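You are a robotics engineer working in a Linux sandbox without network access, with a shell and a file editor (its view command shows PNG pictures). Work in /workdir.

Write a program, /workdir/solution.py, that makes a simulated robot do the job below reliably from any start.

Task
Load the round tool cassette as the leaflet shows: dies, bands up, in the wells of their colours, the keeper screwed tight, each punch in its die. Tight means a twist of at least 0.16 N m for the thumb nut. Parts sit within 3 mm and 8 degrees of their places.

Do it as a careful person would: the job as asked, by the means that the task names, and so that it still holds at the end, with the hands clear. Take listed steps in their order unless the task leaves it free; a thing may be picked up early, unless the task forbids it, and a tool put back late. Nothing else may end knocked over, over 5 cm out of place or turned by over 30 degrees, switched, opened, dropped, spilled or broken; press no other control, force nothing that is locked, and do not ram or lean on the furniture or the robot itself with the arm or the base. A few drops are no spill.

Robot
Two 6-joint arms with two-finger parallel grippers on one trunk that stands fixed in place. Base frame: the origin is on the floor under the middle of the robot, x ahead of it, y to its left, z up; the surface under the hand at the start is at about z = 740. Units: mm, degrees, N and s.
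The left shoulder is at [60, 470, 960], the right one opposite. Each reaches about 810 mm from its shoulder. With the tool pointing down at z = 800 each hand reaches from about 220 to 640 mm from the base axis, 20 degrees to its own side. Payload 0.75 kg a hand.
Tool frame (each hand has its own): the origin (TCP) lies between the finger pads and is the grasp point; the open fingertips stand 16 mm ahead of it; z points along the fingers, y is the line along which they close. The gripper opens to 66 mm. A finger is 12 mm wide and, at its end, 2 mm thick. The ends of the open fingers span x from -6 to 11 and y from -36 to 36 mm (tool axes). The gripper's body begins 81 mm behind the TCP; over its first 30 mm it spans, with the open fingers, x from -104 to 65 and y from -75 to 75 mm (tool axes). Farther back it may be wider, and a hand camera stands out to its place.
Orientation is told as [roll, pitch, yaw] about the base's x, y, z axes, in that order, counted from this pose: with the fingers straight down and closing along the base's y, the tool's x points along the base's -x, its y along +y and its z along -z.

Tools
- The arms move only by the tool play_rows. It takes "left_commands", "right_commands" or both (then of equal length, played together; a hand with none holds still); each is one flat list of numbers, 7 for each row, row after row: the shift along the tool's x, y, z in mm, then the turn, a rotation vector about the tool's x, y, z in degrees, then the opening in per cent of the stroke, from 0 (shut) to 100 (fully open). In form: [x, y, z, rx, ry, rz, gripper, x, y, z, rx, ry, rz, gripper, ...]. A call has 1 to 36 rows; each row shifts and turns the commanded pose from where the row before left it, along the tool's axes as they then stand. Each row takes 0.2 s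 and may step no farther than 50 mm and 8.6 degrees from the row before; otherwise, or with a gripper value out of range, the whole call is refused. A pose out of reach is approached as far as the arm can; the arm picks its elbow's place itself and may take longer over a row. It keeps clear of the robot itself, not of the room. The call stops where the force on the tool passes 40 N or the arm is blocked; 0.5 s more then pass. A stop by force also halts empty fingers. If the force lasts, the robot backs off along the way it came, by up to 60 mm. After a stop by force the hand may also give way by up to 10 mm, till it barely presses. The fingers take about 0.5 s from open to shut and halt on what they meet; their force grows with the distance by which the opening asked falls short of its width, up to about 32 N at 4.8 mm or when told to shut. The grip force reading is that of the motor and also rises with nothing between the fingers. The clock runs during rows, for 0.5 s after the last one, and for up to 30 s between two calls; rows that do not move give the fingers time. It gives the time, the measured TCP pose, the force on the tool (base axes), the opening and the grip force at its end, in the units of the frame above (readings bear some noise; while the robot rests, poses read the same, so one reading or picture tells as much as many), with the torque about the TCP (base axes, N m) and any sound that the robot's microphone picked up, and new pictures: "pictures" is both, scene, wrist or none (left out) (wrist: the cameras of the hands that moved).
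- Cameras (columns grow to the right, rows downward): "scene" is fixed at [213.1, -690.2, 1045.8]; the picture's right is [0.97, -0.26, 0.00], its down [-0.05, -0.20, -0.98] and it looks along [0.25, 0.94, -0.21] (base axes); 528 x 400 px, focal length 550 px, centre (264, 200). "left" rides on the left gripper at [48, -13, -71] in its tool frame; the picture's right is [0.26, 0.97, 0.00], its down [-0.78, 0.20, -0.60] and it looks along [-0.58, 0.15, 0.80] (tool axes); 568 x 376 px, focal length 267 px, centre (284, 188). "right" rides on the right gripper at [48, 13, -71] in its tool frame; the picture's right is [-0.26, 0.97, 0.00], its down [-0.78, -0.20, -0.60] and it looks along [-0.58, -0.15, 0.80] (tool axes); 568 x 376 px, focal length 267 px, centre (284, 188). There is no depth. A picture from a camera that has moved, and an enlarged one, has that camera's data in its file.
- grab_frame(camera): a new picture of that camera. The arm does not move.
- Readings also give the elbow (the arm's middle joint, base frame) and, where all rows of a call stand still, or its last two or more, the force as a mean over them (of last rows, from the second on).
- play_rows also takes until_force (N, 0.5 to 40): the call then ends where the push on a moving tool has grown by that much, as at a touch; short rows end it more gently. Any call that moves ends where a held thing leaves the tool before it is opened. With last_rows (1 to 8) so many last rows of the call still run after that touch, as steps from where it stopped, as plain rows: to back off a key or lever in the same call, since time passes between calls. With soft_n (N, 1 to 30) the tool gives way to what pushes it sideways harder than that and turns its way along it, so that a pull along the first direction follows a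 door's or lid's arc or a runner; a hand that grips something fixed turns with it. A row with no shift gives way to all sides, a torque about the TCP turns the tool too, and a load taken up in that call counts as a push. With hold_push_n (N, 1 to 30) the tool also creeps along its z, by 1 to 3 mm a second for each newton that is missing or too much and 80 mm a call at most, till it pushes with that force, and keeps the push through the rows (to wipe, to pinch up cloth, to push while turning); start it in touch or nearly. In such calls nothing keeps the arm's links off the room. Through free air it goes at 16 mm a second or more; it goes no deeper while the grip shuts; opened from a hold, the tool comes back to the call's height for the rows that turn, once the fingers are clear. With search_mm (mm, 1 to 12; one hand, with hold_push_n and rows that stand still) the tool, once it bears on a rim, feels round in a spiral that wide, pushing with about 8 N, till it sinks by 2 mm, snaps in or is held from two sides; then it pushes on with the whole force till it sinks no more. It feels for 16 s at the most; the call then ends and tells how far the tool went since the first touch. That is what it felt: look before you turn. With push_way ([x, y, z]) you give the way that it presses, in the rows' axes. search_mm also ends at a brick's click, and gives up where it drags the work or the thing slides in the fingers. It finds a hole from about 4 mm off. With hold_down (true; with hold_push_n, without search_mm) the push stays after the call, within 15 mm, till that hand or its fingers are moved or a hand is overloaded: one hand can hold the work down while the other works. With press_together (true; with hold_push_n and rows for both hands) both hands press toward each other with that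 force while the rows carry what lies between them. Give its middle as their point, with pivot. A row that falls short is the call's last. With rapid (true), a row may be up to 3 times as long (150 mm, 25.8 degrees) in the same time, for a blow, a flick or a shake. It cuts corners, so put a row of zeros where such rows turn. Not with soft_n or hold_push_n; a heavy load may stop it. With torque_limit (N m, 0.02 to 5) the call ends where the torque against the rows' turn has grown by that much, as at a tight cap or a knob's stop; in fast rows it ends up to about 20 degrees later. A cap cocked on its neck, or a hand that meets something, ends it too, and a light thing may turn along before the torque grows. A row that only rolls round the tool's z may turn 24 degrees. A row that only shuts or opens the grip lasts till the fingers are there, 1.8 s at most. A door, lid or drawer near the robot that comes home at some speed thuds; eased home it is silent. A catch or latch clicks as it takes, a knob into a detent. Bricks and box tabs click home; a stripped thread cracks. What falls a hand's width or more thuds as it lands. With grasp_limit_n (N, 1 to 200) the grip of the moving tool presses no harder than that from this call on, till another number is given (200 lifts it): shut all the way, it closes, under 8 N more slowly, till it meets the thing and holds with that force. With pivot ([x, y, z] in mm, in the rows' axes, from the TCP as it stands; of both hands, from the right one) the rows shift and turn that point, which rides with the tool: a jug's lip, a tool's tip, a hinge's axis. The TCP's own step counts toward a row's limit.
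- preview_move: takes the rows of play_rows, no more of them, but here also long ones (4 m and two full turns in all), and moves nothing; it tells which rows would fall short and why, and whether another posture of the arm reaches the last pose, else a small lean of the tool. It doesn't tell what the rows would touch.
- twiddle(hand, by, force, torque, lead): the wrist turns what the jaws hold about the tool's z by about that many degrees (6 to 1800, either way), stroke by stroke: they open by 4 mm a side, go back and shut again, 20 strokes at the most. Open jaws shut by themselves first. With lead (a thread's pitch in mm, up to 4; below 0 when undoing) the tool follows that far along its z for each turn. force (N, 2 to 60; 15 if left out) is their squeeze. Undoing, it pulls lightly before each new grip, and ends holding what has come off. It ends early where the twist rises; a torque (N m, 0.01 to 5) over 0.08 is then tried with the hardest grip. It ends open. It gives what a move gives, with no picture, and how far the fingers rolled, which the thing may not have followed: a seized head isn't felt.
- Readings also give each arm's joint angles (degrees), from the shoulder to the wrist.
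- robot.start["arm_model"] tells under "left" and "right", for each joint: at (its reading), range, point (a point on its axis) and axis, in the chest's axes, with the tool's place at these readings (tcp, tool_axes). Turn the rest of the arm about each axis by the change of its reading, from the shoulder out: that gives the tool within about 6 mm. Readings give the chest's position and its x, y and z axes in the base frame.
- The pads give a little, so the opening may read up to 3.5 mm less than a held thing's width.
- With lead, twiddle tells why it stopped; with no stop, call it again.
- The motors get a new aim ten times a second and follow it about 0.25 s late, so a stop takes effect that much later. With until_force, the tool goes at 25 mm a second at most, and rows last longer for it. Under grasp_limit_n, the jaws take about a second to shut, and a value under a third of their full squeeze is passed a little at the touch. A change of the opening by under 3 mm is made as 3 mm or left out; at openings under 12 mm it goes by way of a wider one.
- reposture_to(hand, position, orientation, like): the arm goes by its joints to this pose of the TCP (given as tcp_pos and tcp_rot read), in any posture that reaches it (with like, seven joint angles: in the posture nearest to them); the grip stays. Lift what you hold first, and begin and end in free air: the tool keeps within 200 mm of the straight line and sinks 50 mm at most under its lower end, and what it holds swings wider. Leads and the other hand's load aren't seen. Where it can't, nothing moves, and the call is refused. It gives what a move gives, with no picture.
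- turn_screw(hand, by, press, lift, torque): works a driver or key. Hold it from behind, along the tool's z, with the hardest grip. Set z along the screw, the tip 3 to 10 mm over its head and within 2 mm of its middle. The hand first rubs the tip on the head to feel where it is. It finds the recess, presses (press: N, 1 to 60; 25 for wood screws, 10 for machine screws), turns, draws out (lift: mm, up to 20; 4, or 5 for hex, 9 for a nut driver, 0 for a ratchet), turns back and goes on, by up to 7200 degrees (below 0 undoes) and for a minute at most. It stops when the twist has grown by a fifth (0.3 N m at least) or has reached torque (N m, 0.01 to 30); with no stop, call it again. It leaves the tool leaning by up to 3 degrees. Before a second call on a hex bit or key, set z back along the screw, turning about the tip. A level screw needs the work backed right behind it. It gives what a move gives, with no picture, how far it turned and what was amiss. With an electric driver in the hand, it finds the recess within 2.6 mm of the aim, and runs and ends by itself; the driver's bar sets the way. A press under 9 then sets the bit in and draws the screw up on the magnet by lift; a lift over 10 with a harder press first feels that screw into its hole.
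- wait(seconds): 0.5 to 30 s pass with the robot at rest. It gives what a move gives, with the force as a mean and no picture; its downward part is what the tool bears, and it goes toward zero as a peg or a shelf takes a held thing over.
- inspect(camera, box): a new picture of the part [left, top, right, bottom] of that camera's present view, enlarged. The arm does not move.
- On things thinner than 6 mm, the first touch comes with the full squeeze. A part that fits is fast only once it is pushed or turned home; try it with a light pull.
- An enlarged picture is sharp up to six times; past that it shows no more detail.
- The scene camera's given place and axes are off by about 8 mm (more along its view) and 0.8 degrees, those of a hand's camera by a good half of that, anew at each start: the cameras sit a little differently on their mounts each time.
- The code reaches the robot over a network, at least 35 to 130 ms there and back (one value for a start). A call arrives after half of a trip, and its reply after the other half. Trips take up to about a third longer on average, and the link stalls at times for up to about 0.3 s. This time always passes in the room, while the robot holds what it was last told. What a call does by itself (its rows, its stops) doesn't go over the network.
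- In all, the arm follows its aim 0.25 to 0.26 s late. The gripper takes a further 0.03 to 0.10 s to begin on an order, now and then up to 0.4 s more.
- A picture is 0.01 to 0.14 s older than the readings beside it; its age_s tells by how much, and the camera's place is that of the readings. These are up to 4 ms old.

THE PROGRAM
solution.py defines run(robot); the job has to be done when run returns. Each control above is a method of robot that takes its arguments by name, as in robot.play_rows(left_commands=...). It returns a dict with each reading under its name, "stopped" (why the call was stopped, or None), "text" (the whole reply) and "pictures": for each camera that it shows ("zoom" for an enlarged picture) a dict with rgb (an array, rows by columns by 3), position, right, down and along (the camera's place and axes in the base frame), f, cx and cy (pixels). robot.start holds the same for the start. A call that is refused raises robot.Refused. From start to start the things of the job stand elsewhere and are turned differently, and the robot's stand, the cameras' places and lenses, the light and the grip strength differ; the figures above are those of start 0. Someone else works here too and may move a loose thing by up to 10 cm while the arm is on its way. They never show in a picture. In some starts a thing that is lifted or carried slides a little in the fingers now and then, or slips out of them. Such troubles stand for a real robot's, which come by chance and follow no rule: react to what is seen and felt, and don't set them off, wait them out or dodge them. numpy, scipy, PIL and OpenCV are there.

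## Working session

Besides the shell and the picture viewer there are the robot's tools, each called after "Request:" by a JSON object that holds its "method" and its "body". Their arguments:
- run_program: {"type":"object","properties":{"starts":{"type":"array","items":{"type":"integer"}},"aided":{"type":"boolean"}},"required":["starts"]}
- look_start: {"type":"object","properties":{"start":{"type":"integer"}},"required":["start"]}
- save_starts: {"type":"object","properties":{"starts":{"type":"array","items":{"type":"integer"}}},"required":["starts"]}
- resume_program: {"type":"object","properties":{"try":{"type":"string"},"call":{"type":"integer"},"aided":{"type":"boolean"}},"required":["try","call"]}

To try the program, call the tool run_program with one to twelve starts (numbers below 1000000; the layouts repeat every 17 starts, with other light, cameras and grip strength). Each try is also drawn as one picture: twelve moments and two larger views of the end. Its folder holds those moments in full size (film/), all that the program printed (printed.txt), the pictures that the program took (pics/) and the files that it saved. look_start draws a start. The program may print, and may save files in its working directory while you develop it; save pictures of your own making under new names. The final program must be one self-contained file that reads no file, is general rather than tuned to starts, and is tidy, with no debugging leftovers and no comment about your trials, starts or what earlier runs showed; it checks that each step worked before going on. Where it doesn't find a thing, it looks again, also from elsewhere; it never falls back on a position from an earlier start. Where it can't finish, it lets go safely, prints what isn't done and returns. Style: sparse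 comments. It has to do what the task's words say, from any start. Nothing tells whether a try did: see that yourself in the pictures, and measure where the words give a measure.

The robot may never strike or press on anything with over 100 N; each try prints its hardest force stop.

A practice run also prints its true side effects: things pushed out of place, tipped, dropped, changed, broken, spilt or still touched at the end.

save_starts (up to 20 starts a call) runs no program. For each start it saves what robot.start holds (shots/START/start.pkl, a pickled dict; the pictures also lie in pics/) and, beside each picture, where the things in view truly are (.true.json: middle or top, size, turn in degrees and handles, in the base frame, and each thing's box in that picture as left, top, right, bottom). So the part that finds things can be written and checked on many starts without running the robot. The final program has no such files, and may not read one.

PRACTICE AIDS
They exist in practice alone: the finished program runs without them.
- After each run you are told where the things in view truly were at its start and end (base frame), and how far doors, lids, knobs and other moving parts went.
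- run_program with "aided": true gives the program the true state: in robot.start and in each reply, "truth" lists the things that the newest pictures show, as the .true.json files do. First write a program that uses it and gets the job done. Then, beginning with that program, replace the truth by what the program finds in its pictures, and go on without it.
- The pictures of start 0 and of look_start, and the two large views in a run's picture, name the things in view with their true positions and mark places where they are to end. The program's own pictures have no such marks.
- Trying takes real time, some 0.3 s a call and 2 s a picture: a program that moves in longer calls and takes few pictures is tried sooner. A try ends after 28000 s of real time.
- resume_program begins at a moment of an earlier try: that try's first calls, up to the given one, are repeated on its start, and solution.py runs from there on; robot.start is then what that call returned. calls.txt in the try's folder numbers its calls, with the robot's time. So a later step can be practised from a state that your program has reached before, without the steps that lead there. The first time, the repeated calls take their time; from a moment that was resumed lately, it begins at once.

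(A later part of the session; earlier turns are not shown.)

Request:
{"method": "run_program", "body": {"starts": [1000,1001,1002,1003,1004,1005,1006,1007,1008,1009,1010,1011]}}

```text
start 1000: the program ran to its end; ended at 948 s after 648 calls; force stops 0; side effects: none; picture: runs/034_start1000/film.png
truly, at the start (base frame, mm): cassette base middle [430.0, 64.0, 769.0], turned 97.0 degrees; red upsetting die middle [303.0, 124.0, 753.0], turned 157.0 degrees; red upsetting punch middle [552.0, 54.0, 771.0], turned 16.0 degrees; yellow hexagon die middle [549.0, 213.0, 753.0], turned 72.0 degrees; yellow hexagon punch middle [583.0, -120.0, 771.0], turned -61.0 degrees; blue piercing die middle [606.0, 46.0, 753.0], turned -172.0 degrees; blue piercing punch middle [457.0, -135.0, 749.0], turned -117.0 degrees; keeper disc middle [344.0, -105.0, 748.0], turned -121.0 degrees; thumb nut middle [454.0, -249.0, 748.0], turned 77.0 degrees; punch stand middle [516.0, -128.0, 752.0], turned -96.0 degrees; carbide segment middle [345.0, -387.0, 754.0], turned 110.0 degrees; carbide segment middle [410.0, -387.0, 754.0], turned -110.0 degrees; carbide segment middle [475.0, -387.0, 754.0], turned 40.0 degrees; carbide segment middle [345.0, -445.0, 754.0], turned -10.0 degrees; carbide segment middle [410.0, -445.0, 754.0], turned 10.0 degrees; carbide segment middle [475.0, -445.0, 754.0], turned 175.0 degrees
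truly, at the end (base frame, mm): cassette base middle [438.0, 65.0, 769.0], turned 94.0 degrees; red upsetting die middle [406.0, 63.0, 759.0], turned -159.0 degrees; red upsetting punch middle [406.0, 63.0, 787.0], turned 21.0 degrees; yellow hexagon die middle [457.0, 38.0, 759.0], turned 65.0 degrees; yellow hexagon punch middle [457.0, 38.0, 787.0], turned 5.0 degrees; blue piercing die middle [453.0, 95.0, 759.0], turned 76.0 degrees; blue piercing punch middle [453.0, 96.0, 787.0], turned 143.0 degrees; keeper disc middle [438.0, 65.0, 780.0], turned -146.0 degrees; thumb nut middle [438.0, 65.0, 797.0], turned 136.0 degrees; carbide segment middle [345.0, -445.0, 754.0], turned -10.0 degrees; carbide segment middle [345.0, -387.0, 754.0], turned 110.0 degrees; carbide segment middle [410.0, -445.0, 754.0], turned 10.0 degrees; carbide segment middle [410.0, -387.0, 754.0], turned -110.0 degrees; flanged casing middle [415.0, -570.0, 757.0], turned -90.0 degrees; carbide segment middle [475.0, -445.0, 754.0], turned 175.0 degrees; carbide segment middle [475.0, -387.0, 754.0], turned 40.0 degrees
The wrist reads a twist of 0.18 N m at the nut.
The cassette is loaded.

start 1001: the program ran to its end; ended at 580 s after 403 calls; force stops 0; side effects: none; picture: runs/034_start1001/film.png
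truly, at the start (base frame, mm): cassette base middle [370.0, 25.0, 769.0], turned 180.0 degrees; red upsetting die middle [290.0, 220.0, 753.0], turned -16.0 degrees; red upsetting punch middle [580.0, -121.0, 771.0], turned 52.0 degrees; yellow hexagon die middle [516.0, 46.0, 753.0], turned -30.0 degrees; yellow hexagon punch middle [525.0, -16.0, 771.0], turned 1.0 degrees; blue piercing die middle [516.0, 284.0, 753.0], turned -103.0 degrees; blue piercing punch middle [344.0, -99.0, 771.0], turned 70.0 degrees; keeper disc middle [383.0, -251.0, 748.0], turned 128.0 degrees; thumb nut middle [577.0, -178.0, 748.0], turned -46.0 degrees; carbide segment middle [345.0, -387.0, 754.0], turned 110.0 degrees; punch stand middle [510.0, -135.0, 752.0], turned -90.0 degrees; carbide segment middle [410.0, -387.0, 754.0], turned -110.0 degrees; carbide segment middle [475.0, -387.0, 754.0], turned 40.0 degrees; carbide segment middle [345.0, -445.0, 754.0], turned -10.0 degrees; carbide segment middle [410.0, -445.0, 754.0], turned 10.0 degrees; carbide segment middle [475.0, -445.0, 754.0], turned 175.0 degrees
truly, at the end (base frame, mm): cassette base middle [369.0, 25.0, 769.0], turned 179.0 degrees; red upsetting die middle [369.0, -7.0, 759.0], turned -23.0 degrees; red upsetting punch middle [369.0, -7.0, 787.0], turned 58.0 degrees; yellow hexagon die middle [398.0, 42.0, 759.0], turned -91.0 degrees; yellow hexagon punch middle [399.0, 42.0, 787.0], turned 30.0 degrees; blue piercing die middle [341.0, 42.0, 759.0], turned -92.0 degrees; blue piercing punch middle [341.0, 42.0, 787.0], turned 34.0 degrees; keeper disc middle [370.0, 25.0, 780.0], turned 179.0 degrees; thumb nut middle [369.0, 25.0, 797.0], turned 22.0 degrees; carbide segment middle [345.0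, -445.0, 754.0], turned -10.0 degrees; carbide segment middle [345.0, -387.0, 754.0], turned 110.0 degrees; carbide segment middle [410.0, -445.0, 754.0], turned 10.0 degrees; carbide segment middle [410.0, -387.0, 754.0], turned -110.0 degrees; flanged casing middle [415.0, -570.0, 757.0], turned -90.0 degrees; carbide segment middle [475.0, -445.0, 754.0], turned 175.0 degrees; carbide segment middle [475.0, -387.0, 754.0], turned 40.0 degrees
right hand: stopped in row 5 (right hand): the held thing left the tool; the commanded pose is now the measured one
the keeper is not where it was
right hand: stopped in row 10 (right hand): the held thing left the tool; the commanded pose is now the measured one
the base is not where it was
The wrist reads a twist of 0.25 N m at the nut.
The cassette is loaded.

start 1002: the program ran to its end; ended at 503 s after 334 calls; force stops 0; side effects: none; picture: runs/034_start1002/film.png
truly, at the start (base frame, mm): cassette base middle [361.0, 120.0, 769.0], turned 127.0 degrees; red upsetting die middle [512.0, 88.0, 753.0], turned -78.0 degrees; red upsetting punch middle [378.0, -91.0, 771.0], turned -14.0 degrees; yellow hexagon die middle [301.0, 263.0, 753.0], turned -73.0 degrees; yellow hexagon punch middle [527.0, -226.0, 771.0], turned -14.0 degrees; blue piercing die middle [486.0, 280.0, 753.0], turned 0.0 degrees; blue piercing punch middle [618.0, -88.0, 771.0], turned 4.0 degrees; keeper disc middle [615.0, 64.0, 748.0], turned 80.0 degrees; thumb nut middle [408.0, -1.0, 748.0], turned 136.0 degrees; carbide segment middle [395.0, -337.0, 754.0], turned 110.0 degrees; carbide segment middle [460.0, -337.0, 754.0], turned -110.0 degrees; carbide segment middle [395.0, -395.0, 754.0], turned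 -10.0 degrees; punch stand middle [560.0, -85.0, 752.0], turned -90.0 degrees; carbide segment middle [460.0, -395.0, 754.0], turned 10.0 degrees; carbide segment middle [525.0, -337.0, 754.0], turned 40.0 degrees; carbide segment middle [525.0, -395.0, 754.0], turned 175.0 degrees
truly, at the end (base frame, mm): cassette base middle [358.0, 123.0, 769.0], turned 123.0 degrees; red upsetting die middle [331.0, 106.0, 759.0], turned -29.0 degrees; red upsetting punch middle [331.0, 105.0, 787.0], turned -29.0 degrees; yellow hexagon die middle [387.0, 108.0, 759.0], turned -87.0 degrees; yellow hexagon punch middle [387.0, 107.0, 787.0], turned 32.0 degrees; blue piercing die middle [357.0, 156.0, 759.0], turned -23.0 degrees; blue piercing punch middle [357.0, 157.0, 787.0], turned 26.0 degrees; keeper disc middle [358.0, 123.0, 780.0], turned 122.0 degrees; thumb nut middle [358.0, 123.0, 797.0], turned 149.0 degrees; carbide segment middle [395.0, -395.0, 754.0], turned -10.0 degrees; carbide segment middle [395.0, -337.0, 754.0], turned 110.0 degrees; carbide segment middle [460.0, -395.0, 754.0], turned 10.0 degrees; flanged casing middle [465.0, -520.0, 757.0], turned -90.0 degrees; carbide segment middle [460.0, -337.0, 754.0], turned -110.0 degrees; carbide segment middle [525.0, -395.0, 754.0], turned 175.0 degrees; carbide segment middle [525.0, -337.0, 754.0], turned 40.0 degrees
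The wrist reads a twist of 0.28 N m at the nut.
The cassette is loaded.

start 1003: the program ran to its end; ended at 555 s after 376 calls; force stops 0; side effects: none; picture: runs/034_start1003/film.png
truly, at the start (base frame, mm): cassette base middle [383.0, 162.0, 769.0], turned -79.0 degrees; red upsetting die middle [601.0, 350.0, 753.0], turned -82.0 degrees; red upsetting punch middle [398.0, 34.0, 771.0], turned -154.0 degrees; yellow hexagon die middle [434.0, 295.0, 753.0], turned 125.0 degrees; yellow hexagon punch middle [566.0, 153.0, 771.0], turned -117.0 degrees; blue piercing die middle [502.0, 150.0, 753.0], turned -172.0 degrees; blue piercing punch middle [492.0, -163.0, 771.0], turned 17.0 degrees; keeper disc middle [351.0, -77.0, 748.0], turned -176.0 degrees; thumb nut middle [580.0, -153.0, 748.0], turned 156.0 degrees; carbide segment middle [345.0, -287.0, 754.0], turned 110.0 degrees; carbide segment middle [410.0, -287.0, 754.0], turned -110.0 degrees; punch stand middle [510.0, -35.0, 752.0], turned -90.0 degrees; carbide segment middle [475.0, -287.0, 754.0], turned 40.0 degrees; carbide segment middle [345.0, -345.0, 754.0], turned -10.0 degrees; carbide segment middle [410.0, -345.0, 754.0], turned 10.0 degrees; carbide segment middle [475.0, -345.0, 754.0], turned 175.0 degrees
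truly, at the end (base frame, mm): cassette base middle [382.0, 163.0, 769.0], turned -79.0 degrees; red upsetting die middle [414.0, 169.0, 759.0], turned 31.0 degrees; red upsetting punch middle [414.0, 169.0, 787.0], turned -124.0 degrees; yellow hexagon die middle [361.0, 188.0, 759.0], turned 129.0 degrees; yellow hexagon punch middle [360.0, 188.0, 787.0], turned -111.0 degrees; blue piercing die middle [371.0, 132.0, 759.0], turned 144.0 degrees; blue piercing punch middle [371.0, 132.0, 787.0], turned 77.0 degrees; keeper disc middle [382.0, 163.0, 780.0], turned -79.0 degrees; thumb nut middle [382.0, 163.0, 797.0], turned 121.0 degrees; carbide segment middle [345.0, -345.0, 754.0], turned -10.0 degrees; flanged casing middle [415.0, -470.0, 757.0], turned -90.0 degrees; carbide segment middle [345.0, -287.0, 754.0], turned 110.0 degrees; carbide segment middle [410.0, -345.0, 754.0], turned 10.0 degrees; carbide segment middle [410.0, -287.0, 754.0], turned -110.0 degrees; clamp ring middle [415.0, -595.0, 748.0], turned -70.0 degrees; carbide segment middle [475.0, -345.0, 754.0], turned 175.0 degrees
The wrist reads a twist of 0.23 N m at the nut.
The cassette is loaded.

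start 1004: the program ran to its end; ended at 509 s after 344 calls; force stops 0; side effects: none; picture: runs/034_start1004/film.png
truly, at the start (base frame, mm): cassette base middle [362.0, 151.0, 769.0], turned -62.0 degrees; red upsetting die middle [466.0, 304.0, 753.0], turned -140.0 degrees; red upsetting punch middle [452.0, -100.0, 771.0], turned 144.0 degrees; yellow hexagon die middle [441.0, -35.0, 753.0], turned 95.0 degrees; yellow hexagon punch middle [535.0, 178.0, 771.0], turned -87.0 degrees; blue piercing die middle [370.0, 398.0, 753.0], turned 166.0 degrees; blue piercing punch middle [529.0, 111.0, 771.0], turned 139.0 degrees; keeper disc middle [318.0, -23.0, 748.0], turned -80.0 degrees; thumb nut middle [302.0, -129.0, 748.0], turned -54.0 degrees; punch stand middle [510.0, -35.0, 752.0], turned -90.0 degrees; carbide segment middle [345.0, -287.0, 754.0], turned 110.0 degrees; carbide segment middle [410.0, -287.0, 754.0], turned -110.0 degrees; leaflet middle [695.0, 188.0, 873.0], turned -92.0 degrees; carbide segment middle [345.0, -345.0, 754.0], turned -10.0 degrees; carbide segment middle [410.0, -345.0, 754.0], turned 10.0 degrees
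truly, at the end (base frame, mm): cassette base middle [362.0, 153.0, 769.0], turned -65.0 degrees; red upsetting die middle [392.0, 166.0, 759.0], turned -127.0 degrees; red upsetting punch middle [392.0, 166.0, 787.0], turned -145.0 degrees; yellow hexagon die middle [335.0, 171.0, 759.0], turned 145.0 degrees; yellow hexagon punch middle [336.0, 171.0, 787.0], turned -96.0 degrees; blue piercing die middle [360.0, 120.0, 759.0], turned 113.0 degrees; blue piercing punch middle [360.0, 119.0, 787.0], turned 124.0 degrees; keeper disc middle [362.0, 153.0, 780.0], turned -65.0 degrees; thumb nut middle [362.0, 153.0, 797.0], turned -28.0 degrees; carbide segment middle [345.0, -345.0, 754.0], turned -10.0 degrees; flanged casing middle [415.0, -470.0, 757.0], turned -90.0 degrees; carbide segment middle [345.0, -287.0, 754.0], turned 110.0 degrees; carbide segment middle [410.0, -345.0, 754.0], turned 10.0 degrees; clamp ring middle [415.0, -595.0, 748.0], turned -70.0 degrees; carbide segment middle [475.0, -345.0, 754.0], turned 175.0 degrees; carbide segment middle [475.0, -287.0, 754.0], turned 40.0 degrees
the blue die is not where it was
The wrist reads a twist of 0.28 N m at the nut.
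The cassette is loaded.

start 1005: the program ran to its end; ended at 466 s after 313 calls; force stops 0; side effects: none; picture: runs/034_start1005/film.png
truly, at the start (base frame, mm): cassette base middle [433.0, 126.0, 769.0], turned -88.0 degrees; red upsetting die middle [314.0, 355.0, 753.0], turned -156.0 degrees; red upsetting punch middle [528.0, 73.0, 771.0], turned 80.0 degrees; yellow hexagon die middle [341.0, 248.0, 753.0], turned -161.0 degrees; yellow hexagon punch middle [280.0, -133.0, 771.0], turned -111.0 degrees; blue piercing die middle [402.0, 300.0, 753.0], turned 161.0 degrees; blue piercing punch middle [380.0, -129.0, 771.0], turned -80.0 degrees; keeper disc middle [379.0, -26.0, 748.0], turned -86.0 degrees; thumb nut middle [482.0, 248.0, 748.0], turned 150.0 degrees; punch stand middle [510.0, -35.0, 752.0], turned -90.0 degrees; carbide segment middle [345.0, -287.0, 754.0], turned 110.0 degrees; carbide segment middle [410.0, -287.0, 754.0], turned -110.0 degrees; carbide segment middle [475.0, -287.0, 754.0], turned 40.0 degrees; carbide segment middle [345.0, -345.0, 754.0], turned -10.0 degrees; carbide segment middle [410.0, -345.0, 754.0], turned 10.0 degrees; leaflet middle [710.0, 21.0, 873.0], turned -92.0 degrees
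truly, at the end (base frame, mm): cassette base middle [429.0, 128.0, 769.0], turned -91.0 degrees; red upsetting punch middle [462.0, 127.0, 787.0], turned 83.0 degrees; yellow hexagon die middle [413.0, 156.0, 759.0], turned 180.0 degrees; yellow hexagon punch middle [413.0, 156.0, 787.0], turned -120.0 degrees; blue piercing die middle [412.0, 99.0, 759.0], turned 93.0 degrees; blue piercing punch middle [413.0, 100.0, 787.0], turned 10.0 degrees; keeper disc middle [429.0, 128.0, 780.0], turned -90.0 degrees; thumb nut middle [429.0, 128.0, 797.0], turned 154.0 degrees; carbide segment middle [345.0, -345.0, 754.0], turned -10.0 degrees; flanged casing middle [415.0, -470.0, 757.0], turned -90.0 degrees; carbide segment middle [345.0, -287.0, 754.0], turned 110.0 degrees; carbide segment middle [410.0, -345.0, 754.0], turned 10.0 degrees; carbide segment middle [410.0, -287.0, 754.0], turned -110.0 degrees; carbide segment middle [475.0, -345.0, 754.0], turned 175.0 degrees; clamp ring middle [415.0, -595.0, 748.0], turned -70.0 degrees; carbide segment middle [475.0, -287.0, 754.0], turned 40.0 degrees
The wrist reads a twist of 0.32 N m at the nut.
The cassette is loaded.

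start 1006: the program ran to its end; ended at 662 s after 457 calls; force stops 0; side effects: none; picture: runs/034_start1006/film.png
truly, at the start (base frame, mm): cassette base middle [484.0, 333.0, 769.0], turned 0.0 degrees; red upsetting die middle [301.0, 233.0, 753.0], turned -171.0 degrees; red upsetting punch middle [505.0, -184.0, 771.0], turned 100.0 degrees; yellow hexagon die middle [336.0, 141.0, 753.0], turned 47.0 degrees; yellow hexagon punch middle [426.0, 191.0, 771.0], turned -128.0 degrees; blue piercing die middle [486.0, 127.0, 753.0], turned -72.0 degrees; blue piercing punch middle [422.0, -117.0, 771.0], turned -150.0 degrees; keeper disc middle [452.0, 5.0, 748.0], turned -75.0 degrees; thumb nut middle [559.0, 148.0, 748.0], turned 147.0 degrees; carbide segment middle [395.0, -287.0, 754.0], turned 110.0 degrees; punch stand middle [560.0, -35.0, 752.0], turned -90.0 degrees; carbide segment middle [395.0, -345.0, 754.0], turned -10.0 degrees
truly, at the end (base frame, mm): cassette base middle [484.0, 333.0, 769.0], turned -1.0 degrees; red upsetting die middle [485.0, 366.0, 759.0], turned 169.0 degrees; red upsetting punch middle [485.0, 366.0, 787.0], turned 105.0 degrees; yellow hexagon die middle [456.0, 317.0, 759.0], turned 90.0 degrees; yellow hexagon punch middle [456.0, 317.0, 787.0], turned -91.0 degrees; blue piercing die middle [513.0, 316.0, 759.0], turned -88.0 degrees; blue piercing punch middle [513.0, 316.0, 787.0], turned 32.0 degrees; keeper disc middle [484.0, 333.0, 780.0], turned -1.0 degrees; thumb nut middle [484.0, 333.0, 797.0], turned -45.0 degrees; carbide segment middle [395.0, -345.0, 754.0], turned -10.0 degrees; carbide segment middle [395.0, -287.0, 754.0], turned 110.0 degrees; flanged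 casing middle [465.0, -470.0, 757.0], turned -90.0 degrees; carbide segment middle [460.0, -345.0, 754.0], turned 10.0 degrees; carbide segment middle [460.0, -287.0, 754.0], turned -110.0 degrees; clamp ring middle [465.0, -595.0, 748.0], turned -70.0 degrees; carbide segment middle [525.0, -345.0, 754.0], turned 175.0 degrees
The wrist reads a twist of 0.38 N m at the nut.
left hand: stopped in row 5 (left hand): the held thing left the tool; the commanded pose is now the measured one
left hand: stopped in row 5 (left hand): the held thing left the tool; the commanded pose is now the measured one
the blue punch is not where it was
The cassette is loaded.

start 1007: the program ran to its end; ended at 647 s after 452 calls; force stops 0; side effects: none; picture: runs/034_start1007/film.png
truly, at the start (base frame, mm): cassette base middle [401.0, 104.0, 769.0], turned -89.0 degrees; red upsetting die middle [529.0, 75.0, 753.0], turned -174.0 degrees; red upsetting punch middle [448.0, -16.0, 771.0], turned 141.0 degrees; yellow hexagon die middle [283.0, 75.0, 753.0], turned 157.0 degrees; yellow hexagon punch middle [518.0, -137.0, 771.0], turned 41.0 degrees; blue piercing die middle [479.0, 358.0, 753.0], turned 135.0 degrees; blue piercing punch middle [548.0, 247.0, 771.0], turned 57.0 degrees; keeper disc middle [356.0, -49.0, 748.0], turned 87.0 degrees; thumb nut middle [334.0, 247.0, 748.0], turned 169.0 degrees; punch stand middle [510.0, -35.0, 752.0], turned -90.0 degrees; carbide segment middle [345.0, -287.0, 754.0], turned 110.0 degrees; carbide segment middle [410.0, -287.0, 754.0], turned -110.0 degrees; carbide segment middle [475.0, -287.0, 754.0], turned 40.0 degrees; carbide segment middle [345.0, -345.0, 754.0], turned -10.0 degrees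; carbide segment middle [410.0, -345.0, 754.0], turned 10.0 degrees; carbide segment middle [475.0, -345.0, 754.0], turned 175.0 degrees
truly, at the end (base frame, mm): cassette base middle [396.0, 107.0, 769.0], turned -93.0 degrees; red upsetting die middle [429.0, 105.0, 759.0], turned -139.0 degrees; red upsetting punch middle [430.0, 105.0, 787.0], turned 161.0 degrees; yellow hexagon die middle [381.0, 136.0, 759.0], turned 118.0 degrees; yellow hexagon punch middle [382.0, 136.0, 787.0], turned -3.0 degrees; blue piercing die middle [379.0, 79.0, 759.0], turned 65.0 degrees; blue piercing punch middle [378.0, 79.0, 787.0], turned 110.0 degrees; keeper disc middle [396.0, 107.0, 780.0], turned 147.0 degrees; thumb nut middle [396.0, 107.0, 797.0], turned 171.0 degrees; carbide segment middle [345.0, -345.0, 754.0], turned -10.0 degrees; flanged casing middle [415.0, -470.0, 757.0], turned -90.0 degrees; carbide segment middle [410.0, -345.0, 754.0], turned 10.0 degrees; carbide segment middle [345.0, -287.0, 754.0], turned 110.0 degrees; carbide segment middle [410.0, -287.0, 754.0], turned -110.0 degrees; clamp ring middle [415.0, -595.0, 748.0], turned -70.0 degrees; carbide segment middle [475.0, -345.0, 754.0], turned 175.0 degrees
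the yellow die is not where it was
The wrist reads a twist of 0.24 N m at the nut.
left hand: stopped in row 5 (left hand): the held thing left the tool; the commanded pose is now the measured one
left hand: stopped in row 8 (left hand): the held thing left the tool; the commanded pose is now the measured one
The cassette is loaded.

start 1008: the program ran to its end; ended at 553 s after 363 calls; force stops 0; side effects: none; picture: runs/034_start1008/film.png
truly, at the start (base frame, mm): cassette base middle [490.0, 58.0, 769.0], turned -91.0 degrees; red upsetting die middle [403.0, 274.0, 753.0], turned -59.0 degrees; red upsetting punch middle [535.0, -35.0, 771.0], turned 68.0 degrees; yellow hexagon die middle [547.0, 221.0, 753.0], turned 98.0 degrees; yellow hexagon punch middle [635.0, -65.0, 749.0], turned 135.0 degrees; blue piercing die middle [321.0, 139.0, 753.0], turned -144.0 degrees; blue piercing punch middle [527.0, 151.0, 771.0], turned -65.0 degrees; keeper disc middle [366.0, -212.0, 748.0], turned 141.0 degrees; thumb nut middle [333.0, 24.0, 748.0], turned 5.0 degrees; carbide segment middle [395.0, -387.0, 754.0], turned 110.0 degrees; punch stand middle [601.0, -166.0, 752.0], turned -75.0 degrees; carbide segment middle [460.0, -387.0, 754.0], turned -110.0 degrees; carbide segment middle [525.0, -387.0, 754.0], turned 40.0 degrees; carbide segment middle [395.0, -445.0, 754.0], turned -10.0 degrees; carbide segment middle [460.0, -445.0, 754.0], turned 10.0 degrees
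truly, at the end (base frame, mm): cassette base middle [470.0, 78.0, 769.0], turned -91.0 degrees; red upsetting die middle [503.0, 77.0, 759.0], turned 3.0 degrees; red upsetting punch middle [503.0, 77.0, 787.0], turned 92.0 degrees; yellow hexagon die middle [454.0, 107.0, 759.0], turned 119.0 degrees; yellow hexagon punch middle [454.0, 107.0, 787.0], turned 179.0 degrees; blue piercing die middle [453.0, 50.0, 759.0], turned -159.0 degrees; blue piercing punch middle [453.0, 49.0, 787.0], turned -104.0 degrees; keeper disc middle [470.0, 78.0, 780.0], turned 149.0 degrees; thumb nut middle [470.0, 78.0, 797.0], turned 34.0 degrees; carbide segment middle [395.0, -445.0, 754.0], turned -10.0 degrees; carbide segment middle [395.0, -387.0, 754.0], turned 110.0 degrees; carbide segment middle [460.0, -445.0, 754.0], turned 10.0 degrees; carbide segment middle [460.0, -387.0, 754.0], turned -110.0 degrees; flanged casing middle [465.0, -570.0, 757.0], turned -90.0 degrees; carbide segment middle [525.0, -445.0, 754.0], turned 175.0 degrees; carbide segment middle [525.0, -387.0, 754.0], turned 40.0 degrees
The wrist reads a twist of 0.33 N m at the nut.
The cassette is loaded.

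start 1009: the program ran to its end; ended at 470 s after 310 calls; force stops 0; side effects: none; picture: runs/034_start1009/film.png
truly, at the start (base frame, mm): cassette base middle [475.0, 77.0, 769.0], turned -89.0 degrees; red upsetting die middle [576.0, 152.0, 753.0], turned -85.0 degrees; red upsetting punch middle [553.0, 214.0, 771.0], turned -132.0 degrees; yellow hexagon die middle [293.0, 303.0, 753.0], turned -5.0 degrees; yellow hexagon punch middle [405.0, 181.0, 771.0], turned -20.0 degrees; blue piercing die middle [576.0, 73.0, 753.0], turned -169.0 degrees; blue piercing punch middle [446.0, -205.0, 771.0], turned 115.0 degrees; keeper disc middle [405.0, -76.0, 748.0], turned -89.0 degrees; thumb nut middle [320.0, 15.0, 748.0], turned 143.0 degrees; punch stand middle [560.0, -85.0, 752.0], turned -90.0 degrees; carbide segment middle [395.0, -337.0, 754.0], turned 110.0 degrees; carbide segment middle [460.0, -337.0, 754.0], turned -110.0 degrees; carbide segment middle [395.0, -395.0, 754.0], turned -10.0 degrees; carbide segment middle [525.0, -337.0, 754.0], turned 40.0 degrees; carbide segment middle [460.0, -395.0, 754.0], turned 10.0 degrees
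truly, at the end (base frame, mm): cassette base middle [473.0, 78.0, 769.0], turned -91.0 degrees; red upsetting die middle [506.0, 77.0, 759.0], turned -50.0 degrees; red upsetting punch middle [506.0, 77.0, 787.0], turned -110.0 degrees; yellow hexagon die middle [457.0, 106.0, 759.0], turned -1.0 degrees; yellow hexagon punch middle [457.0, 106.0, 787.0], turned -62.0 degrees; blue piercing die middle [456.0, 49.0, 759.0], turned -120.0 degrees; blue piercing punch middle [455.0, 49.0, 787.0], turned 170.0 degrees; keeper disc middle [473.0, 77.0, 780.0], turned -91.0 degrees; thumb nut middle [473.0, 78.0, 797.0], turned 170.0 degrees; carbide segment middle [395.0, -395.0, 754.0], turned -10.0 degrees; carbide segment middle [395.0, -337.0, 754.0], turned 110.0 degrees; carbide segment middle [460.0, -395.0, 754.0], turned 10.0 degrees; flanged casing middle [465.0, -520.0, 757.0], turned -90.0 degrees; carbide segment middle [460.0, -337.0, 754.0], turned -110.0 degrees; carbide segment middle [525.0, -395.0, 754.0], turned 175.0 degrees; carbide segment middle [525.0, -337.0, 754.0], turned 40.0 degrees
the keeper is not where it was
The wrist reads a twist of 0.39 N m at the nut.
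The cassette is loaded.

start 1010: the program ran to its end; ended at 452 s after 296 calls; force stops 0; side effects: none; picture: runs/034_start1010/film.png
truly, at the start (base frame, mm): cassette base middle [378.0, 126.0, 769.0], turned -100.0 degrees; red upsetting die middle [318.0, 356.0, 753.0], turned -41.0 degrees; red upsetting punch middle [530.0, 166.0, 771.0], turned 178.0 degrees; yellow hexagon die middle [396.0, 297.0, 753.0], turned -2.0 degrees; yellow hexagon punch middle [531.0, 113.0, 771.0], turned -125.0 degrees; blue piercing die middle [503.0, 328.0, 753.0], turned -164.0 degrees; blue piercing punch middle [257.0, -130.0, 771.0], turned -76.0 degrees; keeper disc middle [392.0, -38.0, 748.0], turned -1.0 degrees; thumb nut middle [286.0, -7.0, 748.0], turned -115.0 degrees; carbide segment middle [345.0, -287.0, 754.0], turned 110.0 degrees; carbide segment middle [410.0, -287.0, 754.0], turned -110.0 degrees; punch stand middle [510.0, -35.0, 752.0], turned -90.0 degrees; carbide segment middle [475.0, -287.0, 754.0], turned 40.0 degrees; carbide segment middle [345.0, -345.0, 754.0], turned -10.0 degrees; carbide segment middle [410.0, -345.0, 754.0], turned 10.0 degrees; carbide segment middle [475.0, -345.0, 754.0], turned 175.0 degrees
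truly, at the end (base frame, mm): cassette base middle [376.0, 126.0, 769.0], turned -101.0 degrees; red upsetting die middle [408.0, 120.0, 759.0], turned -53.0 degrees; red upsetting punch middle [408.0, 120.0, 787.0], turned -163.0 degrees; yellow hexagon die middle [365.0, 157.0, 759.0], turned -11.0 degrees; yellow hexagon punch middle [365.0, 157.0, 787.0], turned -131.0 degrees; blue piercing die middle [355.0, 101.0, 759.0], turned 153.0 degrees; blue piercing punch middle [355.0, 101.0, 787.0], turned -135.0 degrees; keeper disc middle [376.0, 126.0, 780.0], turned 19.0 degrees; thumb nut middle [376.0, 126.0, 797.0], turned -100.0 degrees; carbide segment middle [345.0, -345.0, 754.0], turned -10.0 degrees; flanged casing middle [415.0, -470.0, 757.0], turned -90.0 degrees; carbide segment middle [345.0, -287.0, 754.0], turned 110.0 degrees; carbide segment middle [410.0, -287.0, 754.0], turned -110.0 degrees; clamp ring middle [415.0, -595.0, 748.0], turned -70.0 degrees; carbide segment middle [475.0, -345.0, 754.0], turned 175.0 degrees; carbide segment middle [475.0, -287.0, 754.0], turned 40.0 degrees
The wrist reads a twist of 0.33 N m at the nut.
The cassette is loaded.

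start 1011: the program ran to its end; ended at 567 s after 382 calls; force stops 0; side effects: none; picture: runs/034_start1011/film.png
truly, at the start (base frame, mm): cassette base middle [383.0, 29.0, 769.0], turned 94.0 degrees; red upsetting die middle [511.0, 175.0, 753.0], turned -127.0 degrees; red upsetting punch middle [423.0, 154.0, 771.0], turned 45.0 degrees; yellow hexagon die middle [519.0, 271.0, 753.0], turned 125.0 degrees; yellow hexagon punch middle [587.0, -174.0, 771.0], turned -79.0 degrees; blue piercing die middle [349.0, 282.0, 753.0], turned 101.0 degrees; blue piercing punch middle [595.0, -216.0, 771.0], turned -73.0 degrees; keeper disc middle [353.0, -140.0, 748.0], turned -177.0 degrees; thumb nut middle [257.0, -57.0, 748.0], turned -54.0 degrees; punch stand middle [510.0, -85.0, 752.0], turned -90.0 degrees; carbide segment middle [345.0, -337.0, 754.0], turned 110.0 degrees; carbide segment middle [410.0, -337.0, 754.0], turned -110.0 degrees; carbide segment middle [345.0, -395.0, 754.0], turned -10.0 degrees; carbide segment middle [410.0, -395.0, 754.0], turned 10.0 degrees; leaflet middle [709.0, 95.0, 873.0], turned -79.0 degrees
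truly, at the end (base frame, mm): cassette base middle [380.0, 33.0, 769.0], turned 91.0 degrees; red upsetting die middle [347.0, 33.0, 759.0], turned -96.0 degrees; red upsetting punch middle [347.0, 33.0, 787.0], turned 60.0 degrees; yellow hexagon die middle [397.0, 5.0, 759.0], turned 122.0 degrees; yellow hexagon punch middle [397.0, 5.0, 787.0], turned -58.0 degrees; blue piercing die middle [396.0, 62.0, 759.0], turned 37.0 degrees; blue piercing punch middle [396.0, 62.0, 787.0], turned -56.0 degrees; keeper disc middle [380.0, 33.0, 780.0], turned -150.0 degrees; thumb nut middle [380.0, 33.0, 797.0], turned -51.0 degrees; carbide segment middle [345.0, -395.0, 754.0], turned -10.0 degrees; carbide segment middle [345.0, -337.0, 754.0], turned 110.0 degrees; carbide segment middle [410.0, -395.0, 754.0], turned 10.0 degrees; flanged casing middle [415.0, -520.0, 757.0], turned -90.0 degrees; carbide segment middle [475.0, -395.0, 754.0], turned 175.0 degrees; carbide segment middle [475.0, -337.0, 754.0], turned 40.0 degrees; clamp ring middle [415.0, -645.0, 748.0], turned -70.0 degrees
left hand: stopped in row 5 (left hand): the held thing left the tool; the commanded pose is now the measured one
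the blue die is not where it was
The wrist reads a twist of 0.19 N m at the nut.
The cassette is loaded.
```

```bash
cd /workdir && cp solution.py tmp/final_034.py && cat t37.py && cat exp2.py
```

```text
from dev import *
for run in sorted(glob.glob(f'runs/{sys.argv[1]}*'),key=lambda d:int(d.split('start')[1])):
    out=[]
    with open(run+'/log.pkl','rb') as f:
        while True:
            try: out.append(pickle.load(f))
            except Exception: break
    lines=open(run+'/log.txt').read().split('\n')
    ks=[int(l[1:].split()[0]) for l in lines if 'tighten' in l]
    ss=[int(l[1:].split()[0]) for l in lines if ' stroke ' in l]
    if not ks: continue
    from scipy.spatial.transform import Rotation as R
    back=[];fwd=[]
    for k in range(ss[0],ks[-1]+1):
        n,kw,r=out[k]
        if n!='play_rows': continue
        side='left' if 'left_commands' in kw else 'right'
        c=np.array(kw[side+'_commands']).reshape(-1,7)
        z=(R.from_euler('xyz',r[side+'_tcp_rot'],degrees=True).as_matrix()@np.diag([-1,1,-1]))[:,2]
        tw=-np.dot(r[side+'_torque'],z)
        if c[:,5].sum()<-60: back.append(tw)
        elif c[:,5].sum()>60 and not r['stopped']: fwd.append(tw)
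    T=[l.split('tighten')[1] for l in lines if 'tighten' in l]
    import re
    vals=[np.array([float(x) for x in re.search(r'\[(.*?)\]',t)[1].split()]) for t in T]
    print(run[5:],'back %.3f+-%.3f (%d) fwd %.3f+-%.3f (%d)'%(np.mean(back),np.std(back),len(back),np.mean(fwd),np.std(fwd),len(fwd)),'| tight',[round(v[-6:].mean(),3) if len(v)==9 else ('P',round(v[-3:].mean(),2)) for v in vals],'F',T[-1].split()[-1])


def run(robot):
    job = load_state(Recorder(robot), '/workdir/runs/027_start10/state_295.pkl')
    arm = job.hold(job.nut, 0)
    job.nut.state, job.nut.askew = 'askew', arm.tool() @ arm.grasp
    for step in (2.0, 5, 12, 23):
        job.regrip(arm)
        t = job.robot.truth
        print('step', step, 'nut', t['thumb nut']['yaw'], t['cassette base']['yaw'])
        for limit in (0.14, 0.17, 0.2, 0.23, 0.26, 0.3):
            q = arm.q[5]; t0 = arm.twist()
            free = arm.roll(arm.chain.inverse(arm.aim)[5] + (23.9 if step < 20 else 46), step, torque_limit=limit)
            print('  ', limit, 'before %.2f' % t0, 'free' if free else 'STOP', 'turned %.1f' % (arm.q[5] - q), 'twist %.2f' % arm.twist(), arm.gap, (arm.reply['stopped'] or '')[:100])
            arm.note(job.robot.wait(seconds=3.0))
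    job.let_go(arm)
    print('nut', t['thumb nut']['yaw'], t['cassette base']['yaw'])
```

```bash
cd /workdir && ls runs/034_start1000 && cat runs/034_start1000/printed.txt && wc -l runs/034_start1000/calls.txt && sed -n 1,5p runs/034_start1000/calls.txt | cut -c1-300
```

```text
calls.txt
film
film.png
pics
printed.txt
solution.py
The wrist reads a twist of 0.18 N m at the nut.
The cassette is loaded.
648 runs/034_start1000/calls.txt
1 1.3 s play_rows
2 1.4 s inspect
3 2.7 s play_rows
4 2.8 s inspect
5 5.6 s play_rows
```

View /workdir/runs/034_start1000/film.png

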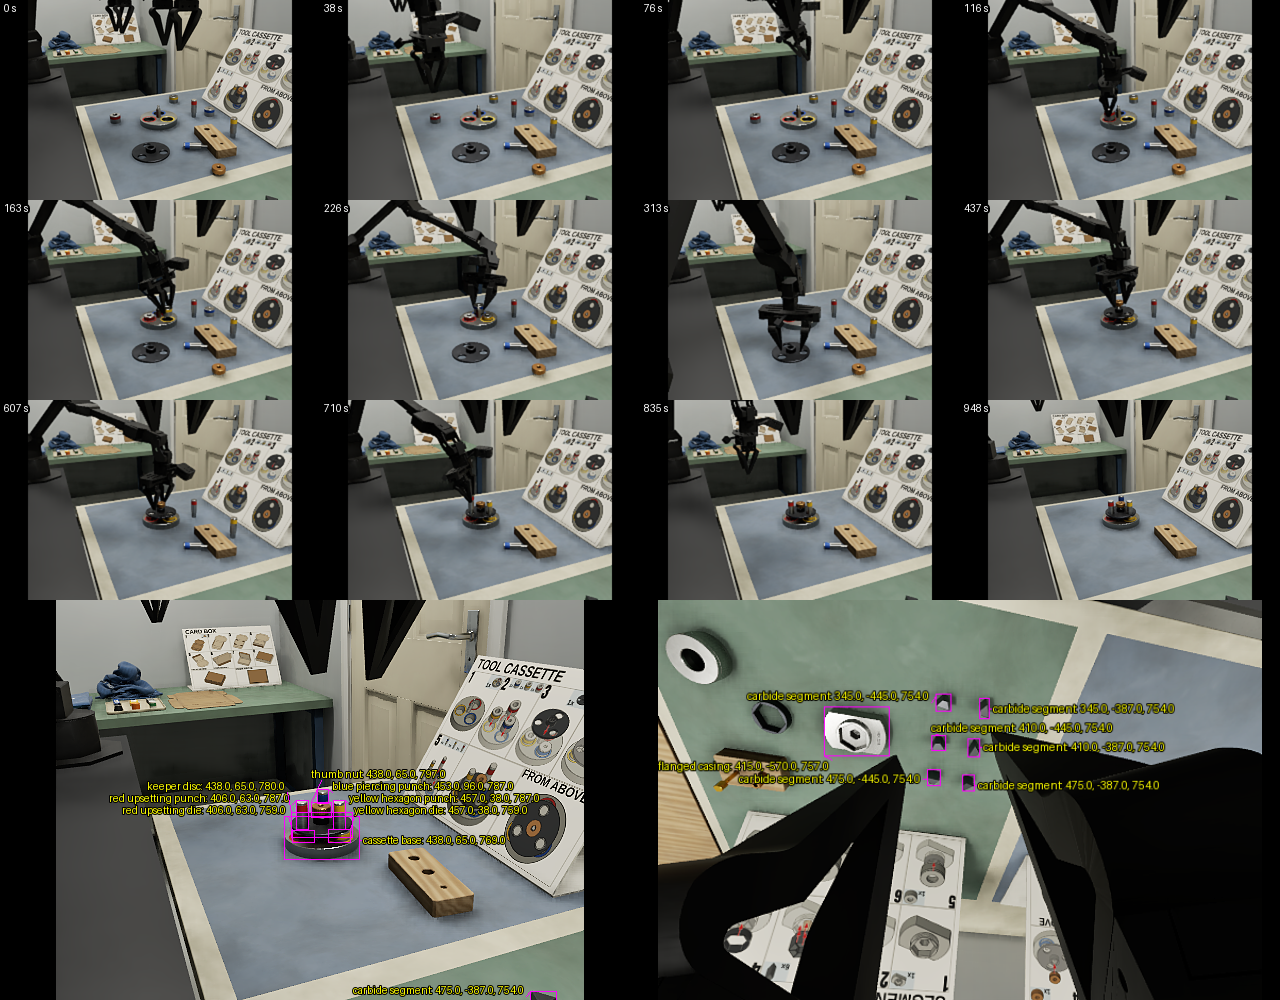

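```bash
cd /workdir && python3 t37.py 032; python3 t37.py 033; python3 t37.py 027
```

```text
032_start109 back -0.052+-0.032 (8) fwd 0.014+-0.040 (8) | tight [np.float64(0.29), ('P', np.float64(0.31))] F 32.8
032_start110 back -0.007+-0.021 (7) fwd 0.063+-0.040 (8) | tight [('P', np.float64(0.33))] F 33.0
032_start111 back -0.038+-0.025 (7) fwd 0.066+-0.041 (8) | tight [('P', np.float64(0.35))] F 29.7
032_start112 back -0.026+-0.052 (8) fwd 0.049+-0.035 (7) | tight [np.float64(0.253), ('P', np.float64(0.31))] F 32.9
032_start113 back -0.024+-0.023 (7) fwd 0.071+-0.030 (8) | tight [('P', np.float64(0.33))] F 29.6
032_start114 back -0.028+-0.030 (8) fwd 0.060+-0.035 (7) | tight [np.float64(0.25), np.float64(0.292)] F 29.2
032_start115 back -0.030+-0.022 (7) fwd 0.081+-0.036 (8) | tight [('P', np.float64(0.31))] F 32.0
032_start116 back -0.040+-0.036 (7) fwd 0.052+-0.026 (8) | tight [('P', np.float64(0.33))] F 32.8
032_start122 back 0.011+-0.047 (7) fwd 0.049+-0.036 (8) | tight [('P', np.float64(0.36))] F 32.7
032_start124 back -0.043+-0.027 (7) fwd 0.074+-0.024 (8) | tight [('P', np.float64(0.32))] F 31.0
032_start132 back -0.027+-0.040 (7) fwd 0.066+-0.031 (8) | tight [('P', np.float64(0.32))] F 32.6
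032_start133 back -0.007+-0.021 (7) fwd 0.061+-0.035 (8) | tight [('P', np.float64(0.31))] F 32.9
033_start200 back -0.024+-0.018 (7) fwd 0.057+-0.031 (8) | tight [('P', np.float64(0.33))] F 29.8
033_start201 back -0.027+-0.019 (7) fwd 0.052+-0.018 (8) | tight [('P', np.float64(0.31))] F 24.9
033_start202 back -0.042+-0.032 (7) fwd 0.055+-0.025 (8) | tight [('P', np.float64(0.34))] F 33.3
033_start203 back -0.038+-0.042 (7) fwd 0.060+-0.041 (8) | tight [('P', np.float64(0.31))] F 32.5
033_start204 back 0.006+-0.054 (7) fwd 0.067+-0.049 (8) | tight [('P', np.float64(0.31))] F 32.9
033_start205 back -0.019+-0.038 (7) fwd 0.098+-0.028 (8) | tight [('P', np.float64(0.33))] F 30.3
033_start206 back -0.013+-0.036 (7) fwd 0.072+-0.032 (8) | tight [('P', np.float64(0.33))] F 28.2
033_start207 back -0.059+-0.051 (7) fwd 0.088+-0.054 (8) | tight [('P', np.float64(0.32))] F 20.7
033_start208 back -0.020+-0.041 (8) fwd 0.032+-0.037 (8) | tight [('P', np.float64(0.18)), np.float64(0.218)] F 25.2
033_start209 back -0.020+-0.022 (7) fwd 0.076+-0.035 (8) | tight [('P', np.float64(0.33))] F 32.7
033_start210 back -0.032+-0.019 (7) fwd 0.057+-0.044 (8) | tight [np.float64(0.252), np.float64(0.24)] F 25.2
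033_start211 back -0.015+-0.040 (8) fwd 0.038+-0.070 (8) | tight [np.float64(0.28), ('P', np.float64(0.33))] F 32.7
027_start10 back -0.044+-0.043 (8) fwd 0.052+-0.067 (8) | tight [np.float64(0.185), np.float64(0.223), np.float64(0.198)] F 23.8
027_start26 back -0.031+-0.035 (8) fwd 0.062+-0.033 (8) | tight [np.float64(0.208), ('P', np.float64(0.34))] F 27.1
027_start31 back -0.041+-0.027 (7) fwd 0.048+-0.030 (8) | tight [np.float64(0.283)] F 29.5
027_start100 back -0.029+-0.028 (7) fwd 0.077+-0.022 (8) | tight [('P', np.float64(0.31))] F 33.2
027_start101 back -0.048+-0.045 (8) fwd 0.063+-0.053 (8) | tight [np.float64(0.225), np.float64(0.297)] F 23.5
027_start102 back -0.039+-0.035 (7) fwd 0.072+-0.053 (8) | tight [np.float64(0.315)] F 31.3
027_start103 back -0.045+-0.015 (8) fwd 0.075+-0.027 (7) | tight [np.float64(0.283), ('P', np.float64(0.32))] F 32.1
027_start104 back -0.049+-0.035 (8) fwd 0.078+-0.044 (8) | tight [np.float64(0.243), np.float64(0.245), np.float64(0.233)] F 22.1
027_start105 back 0.012+-0.032 (7) fwd 0.020+-0.020 (7) | tight [('P', np.float64(0.32))] F 30.5
027_start106 back 0.000+-0.017 (7) fwd 0.083+-0.050 (7) | tight [('P', np.float64(0.36))] F 29.8
027_start107 back -0.023+-0.015 (7) fwd 0.075+-0.031 (8) | tight [('P', np.float64(0.32))] F 31.3
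027_start108 back -0.015+-0.030 (8) fwd 0.059+-0.028 (8) | tight [np.float64(0.263), ('P', np.float64(0.32))] F 32.6
```

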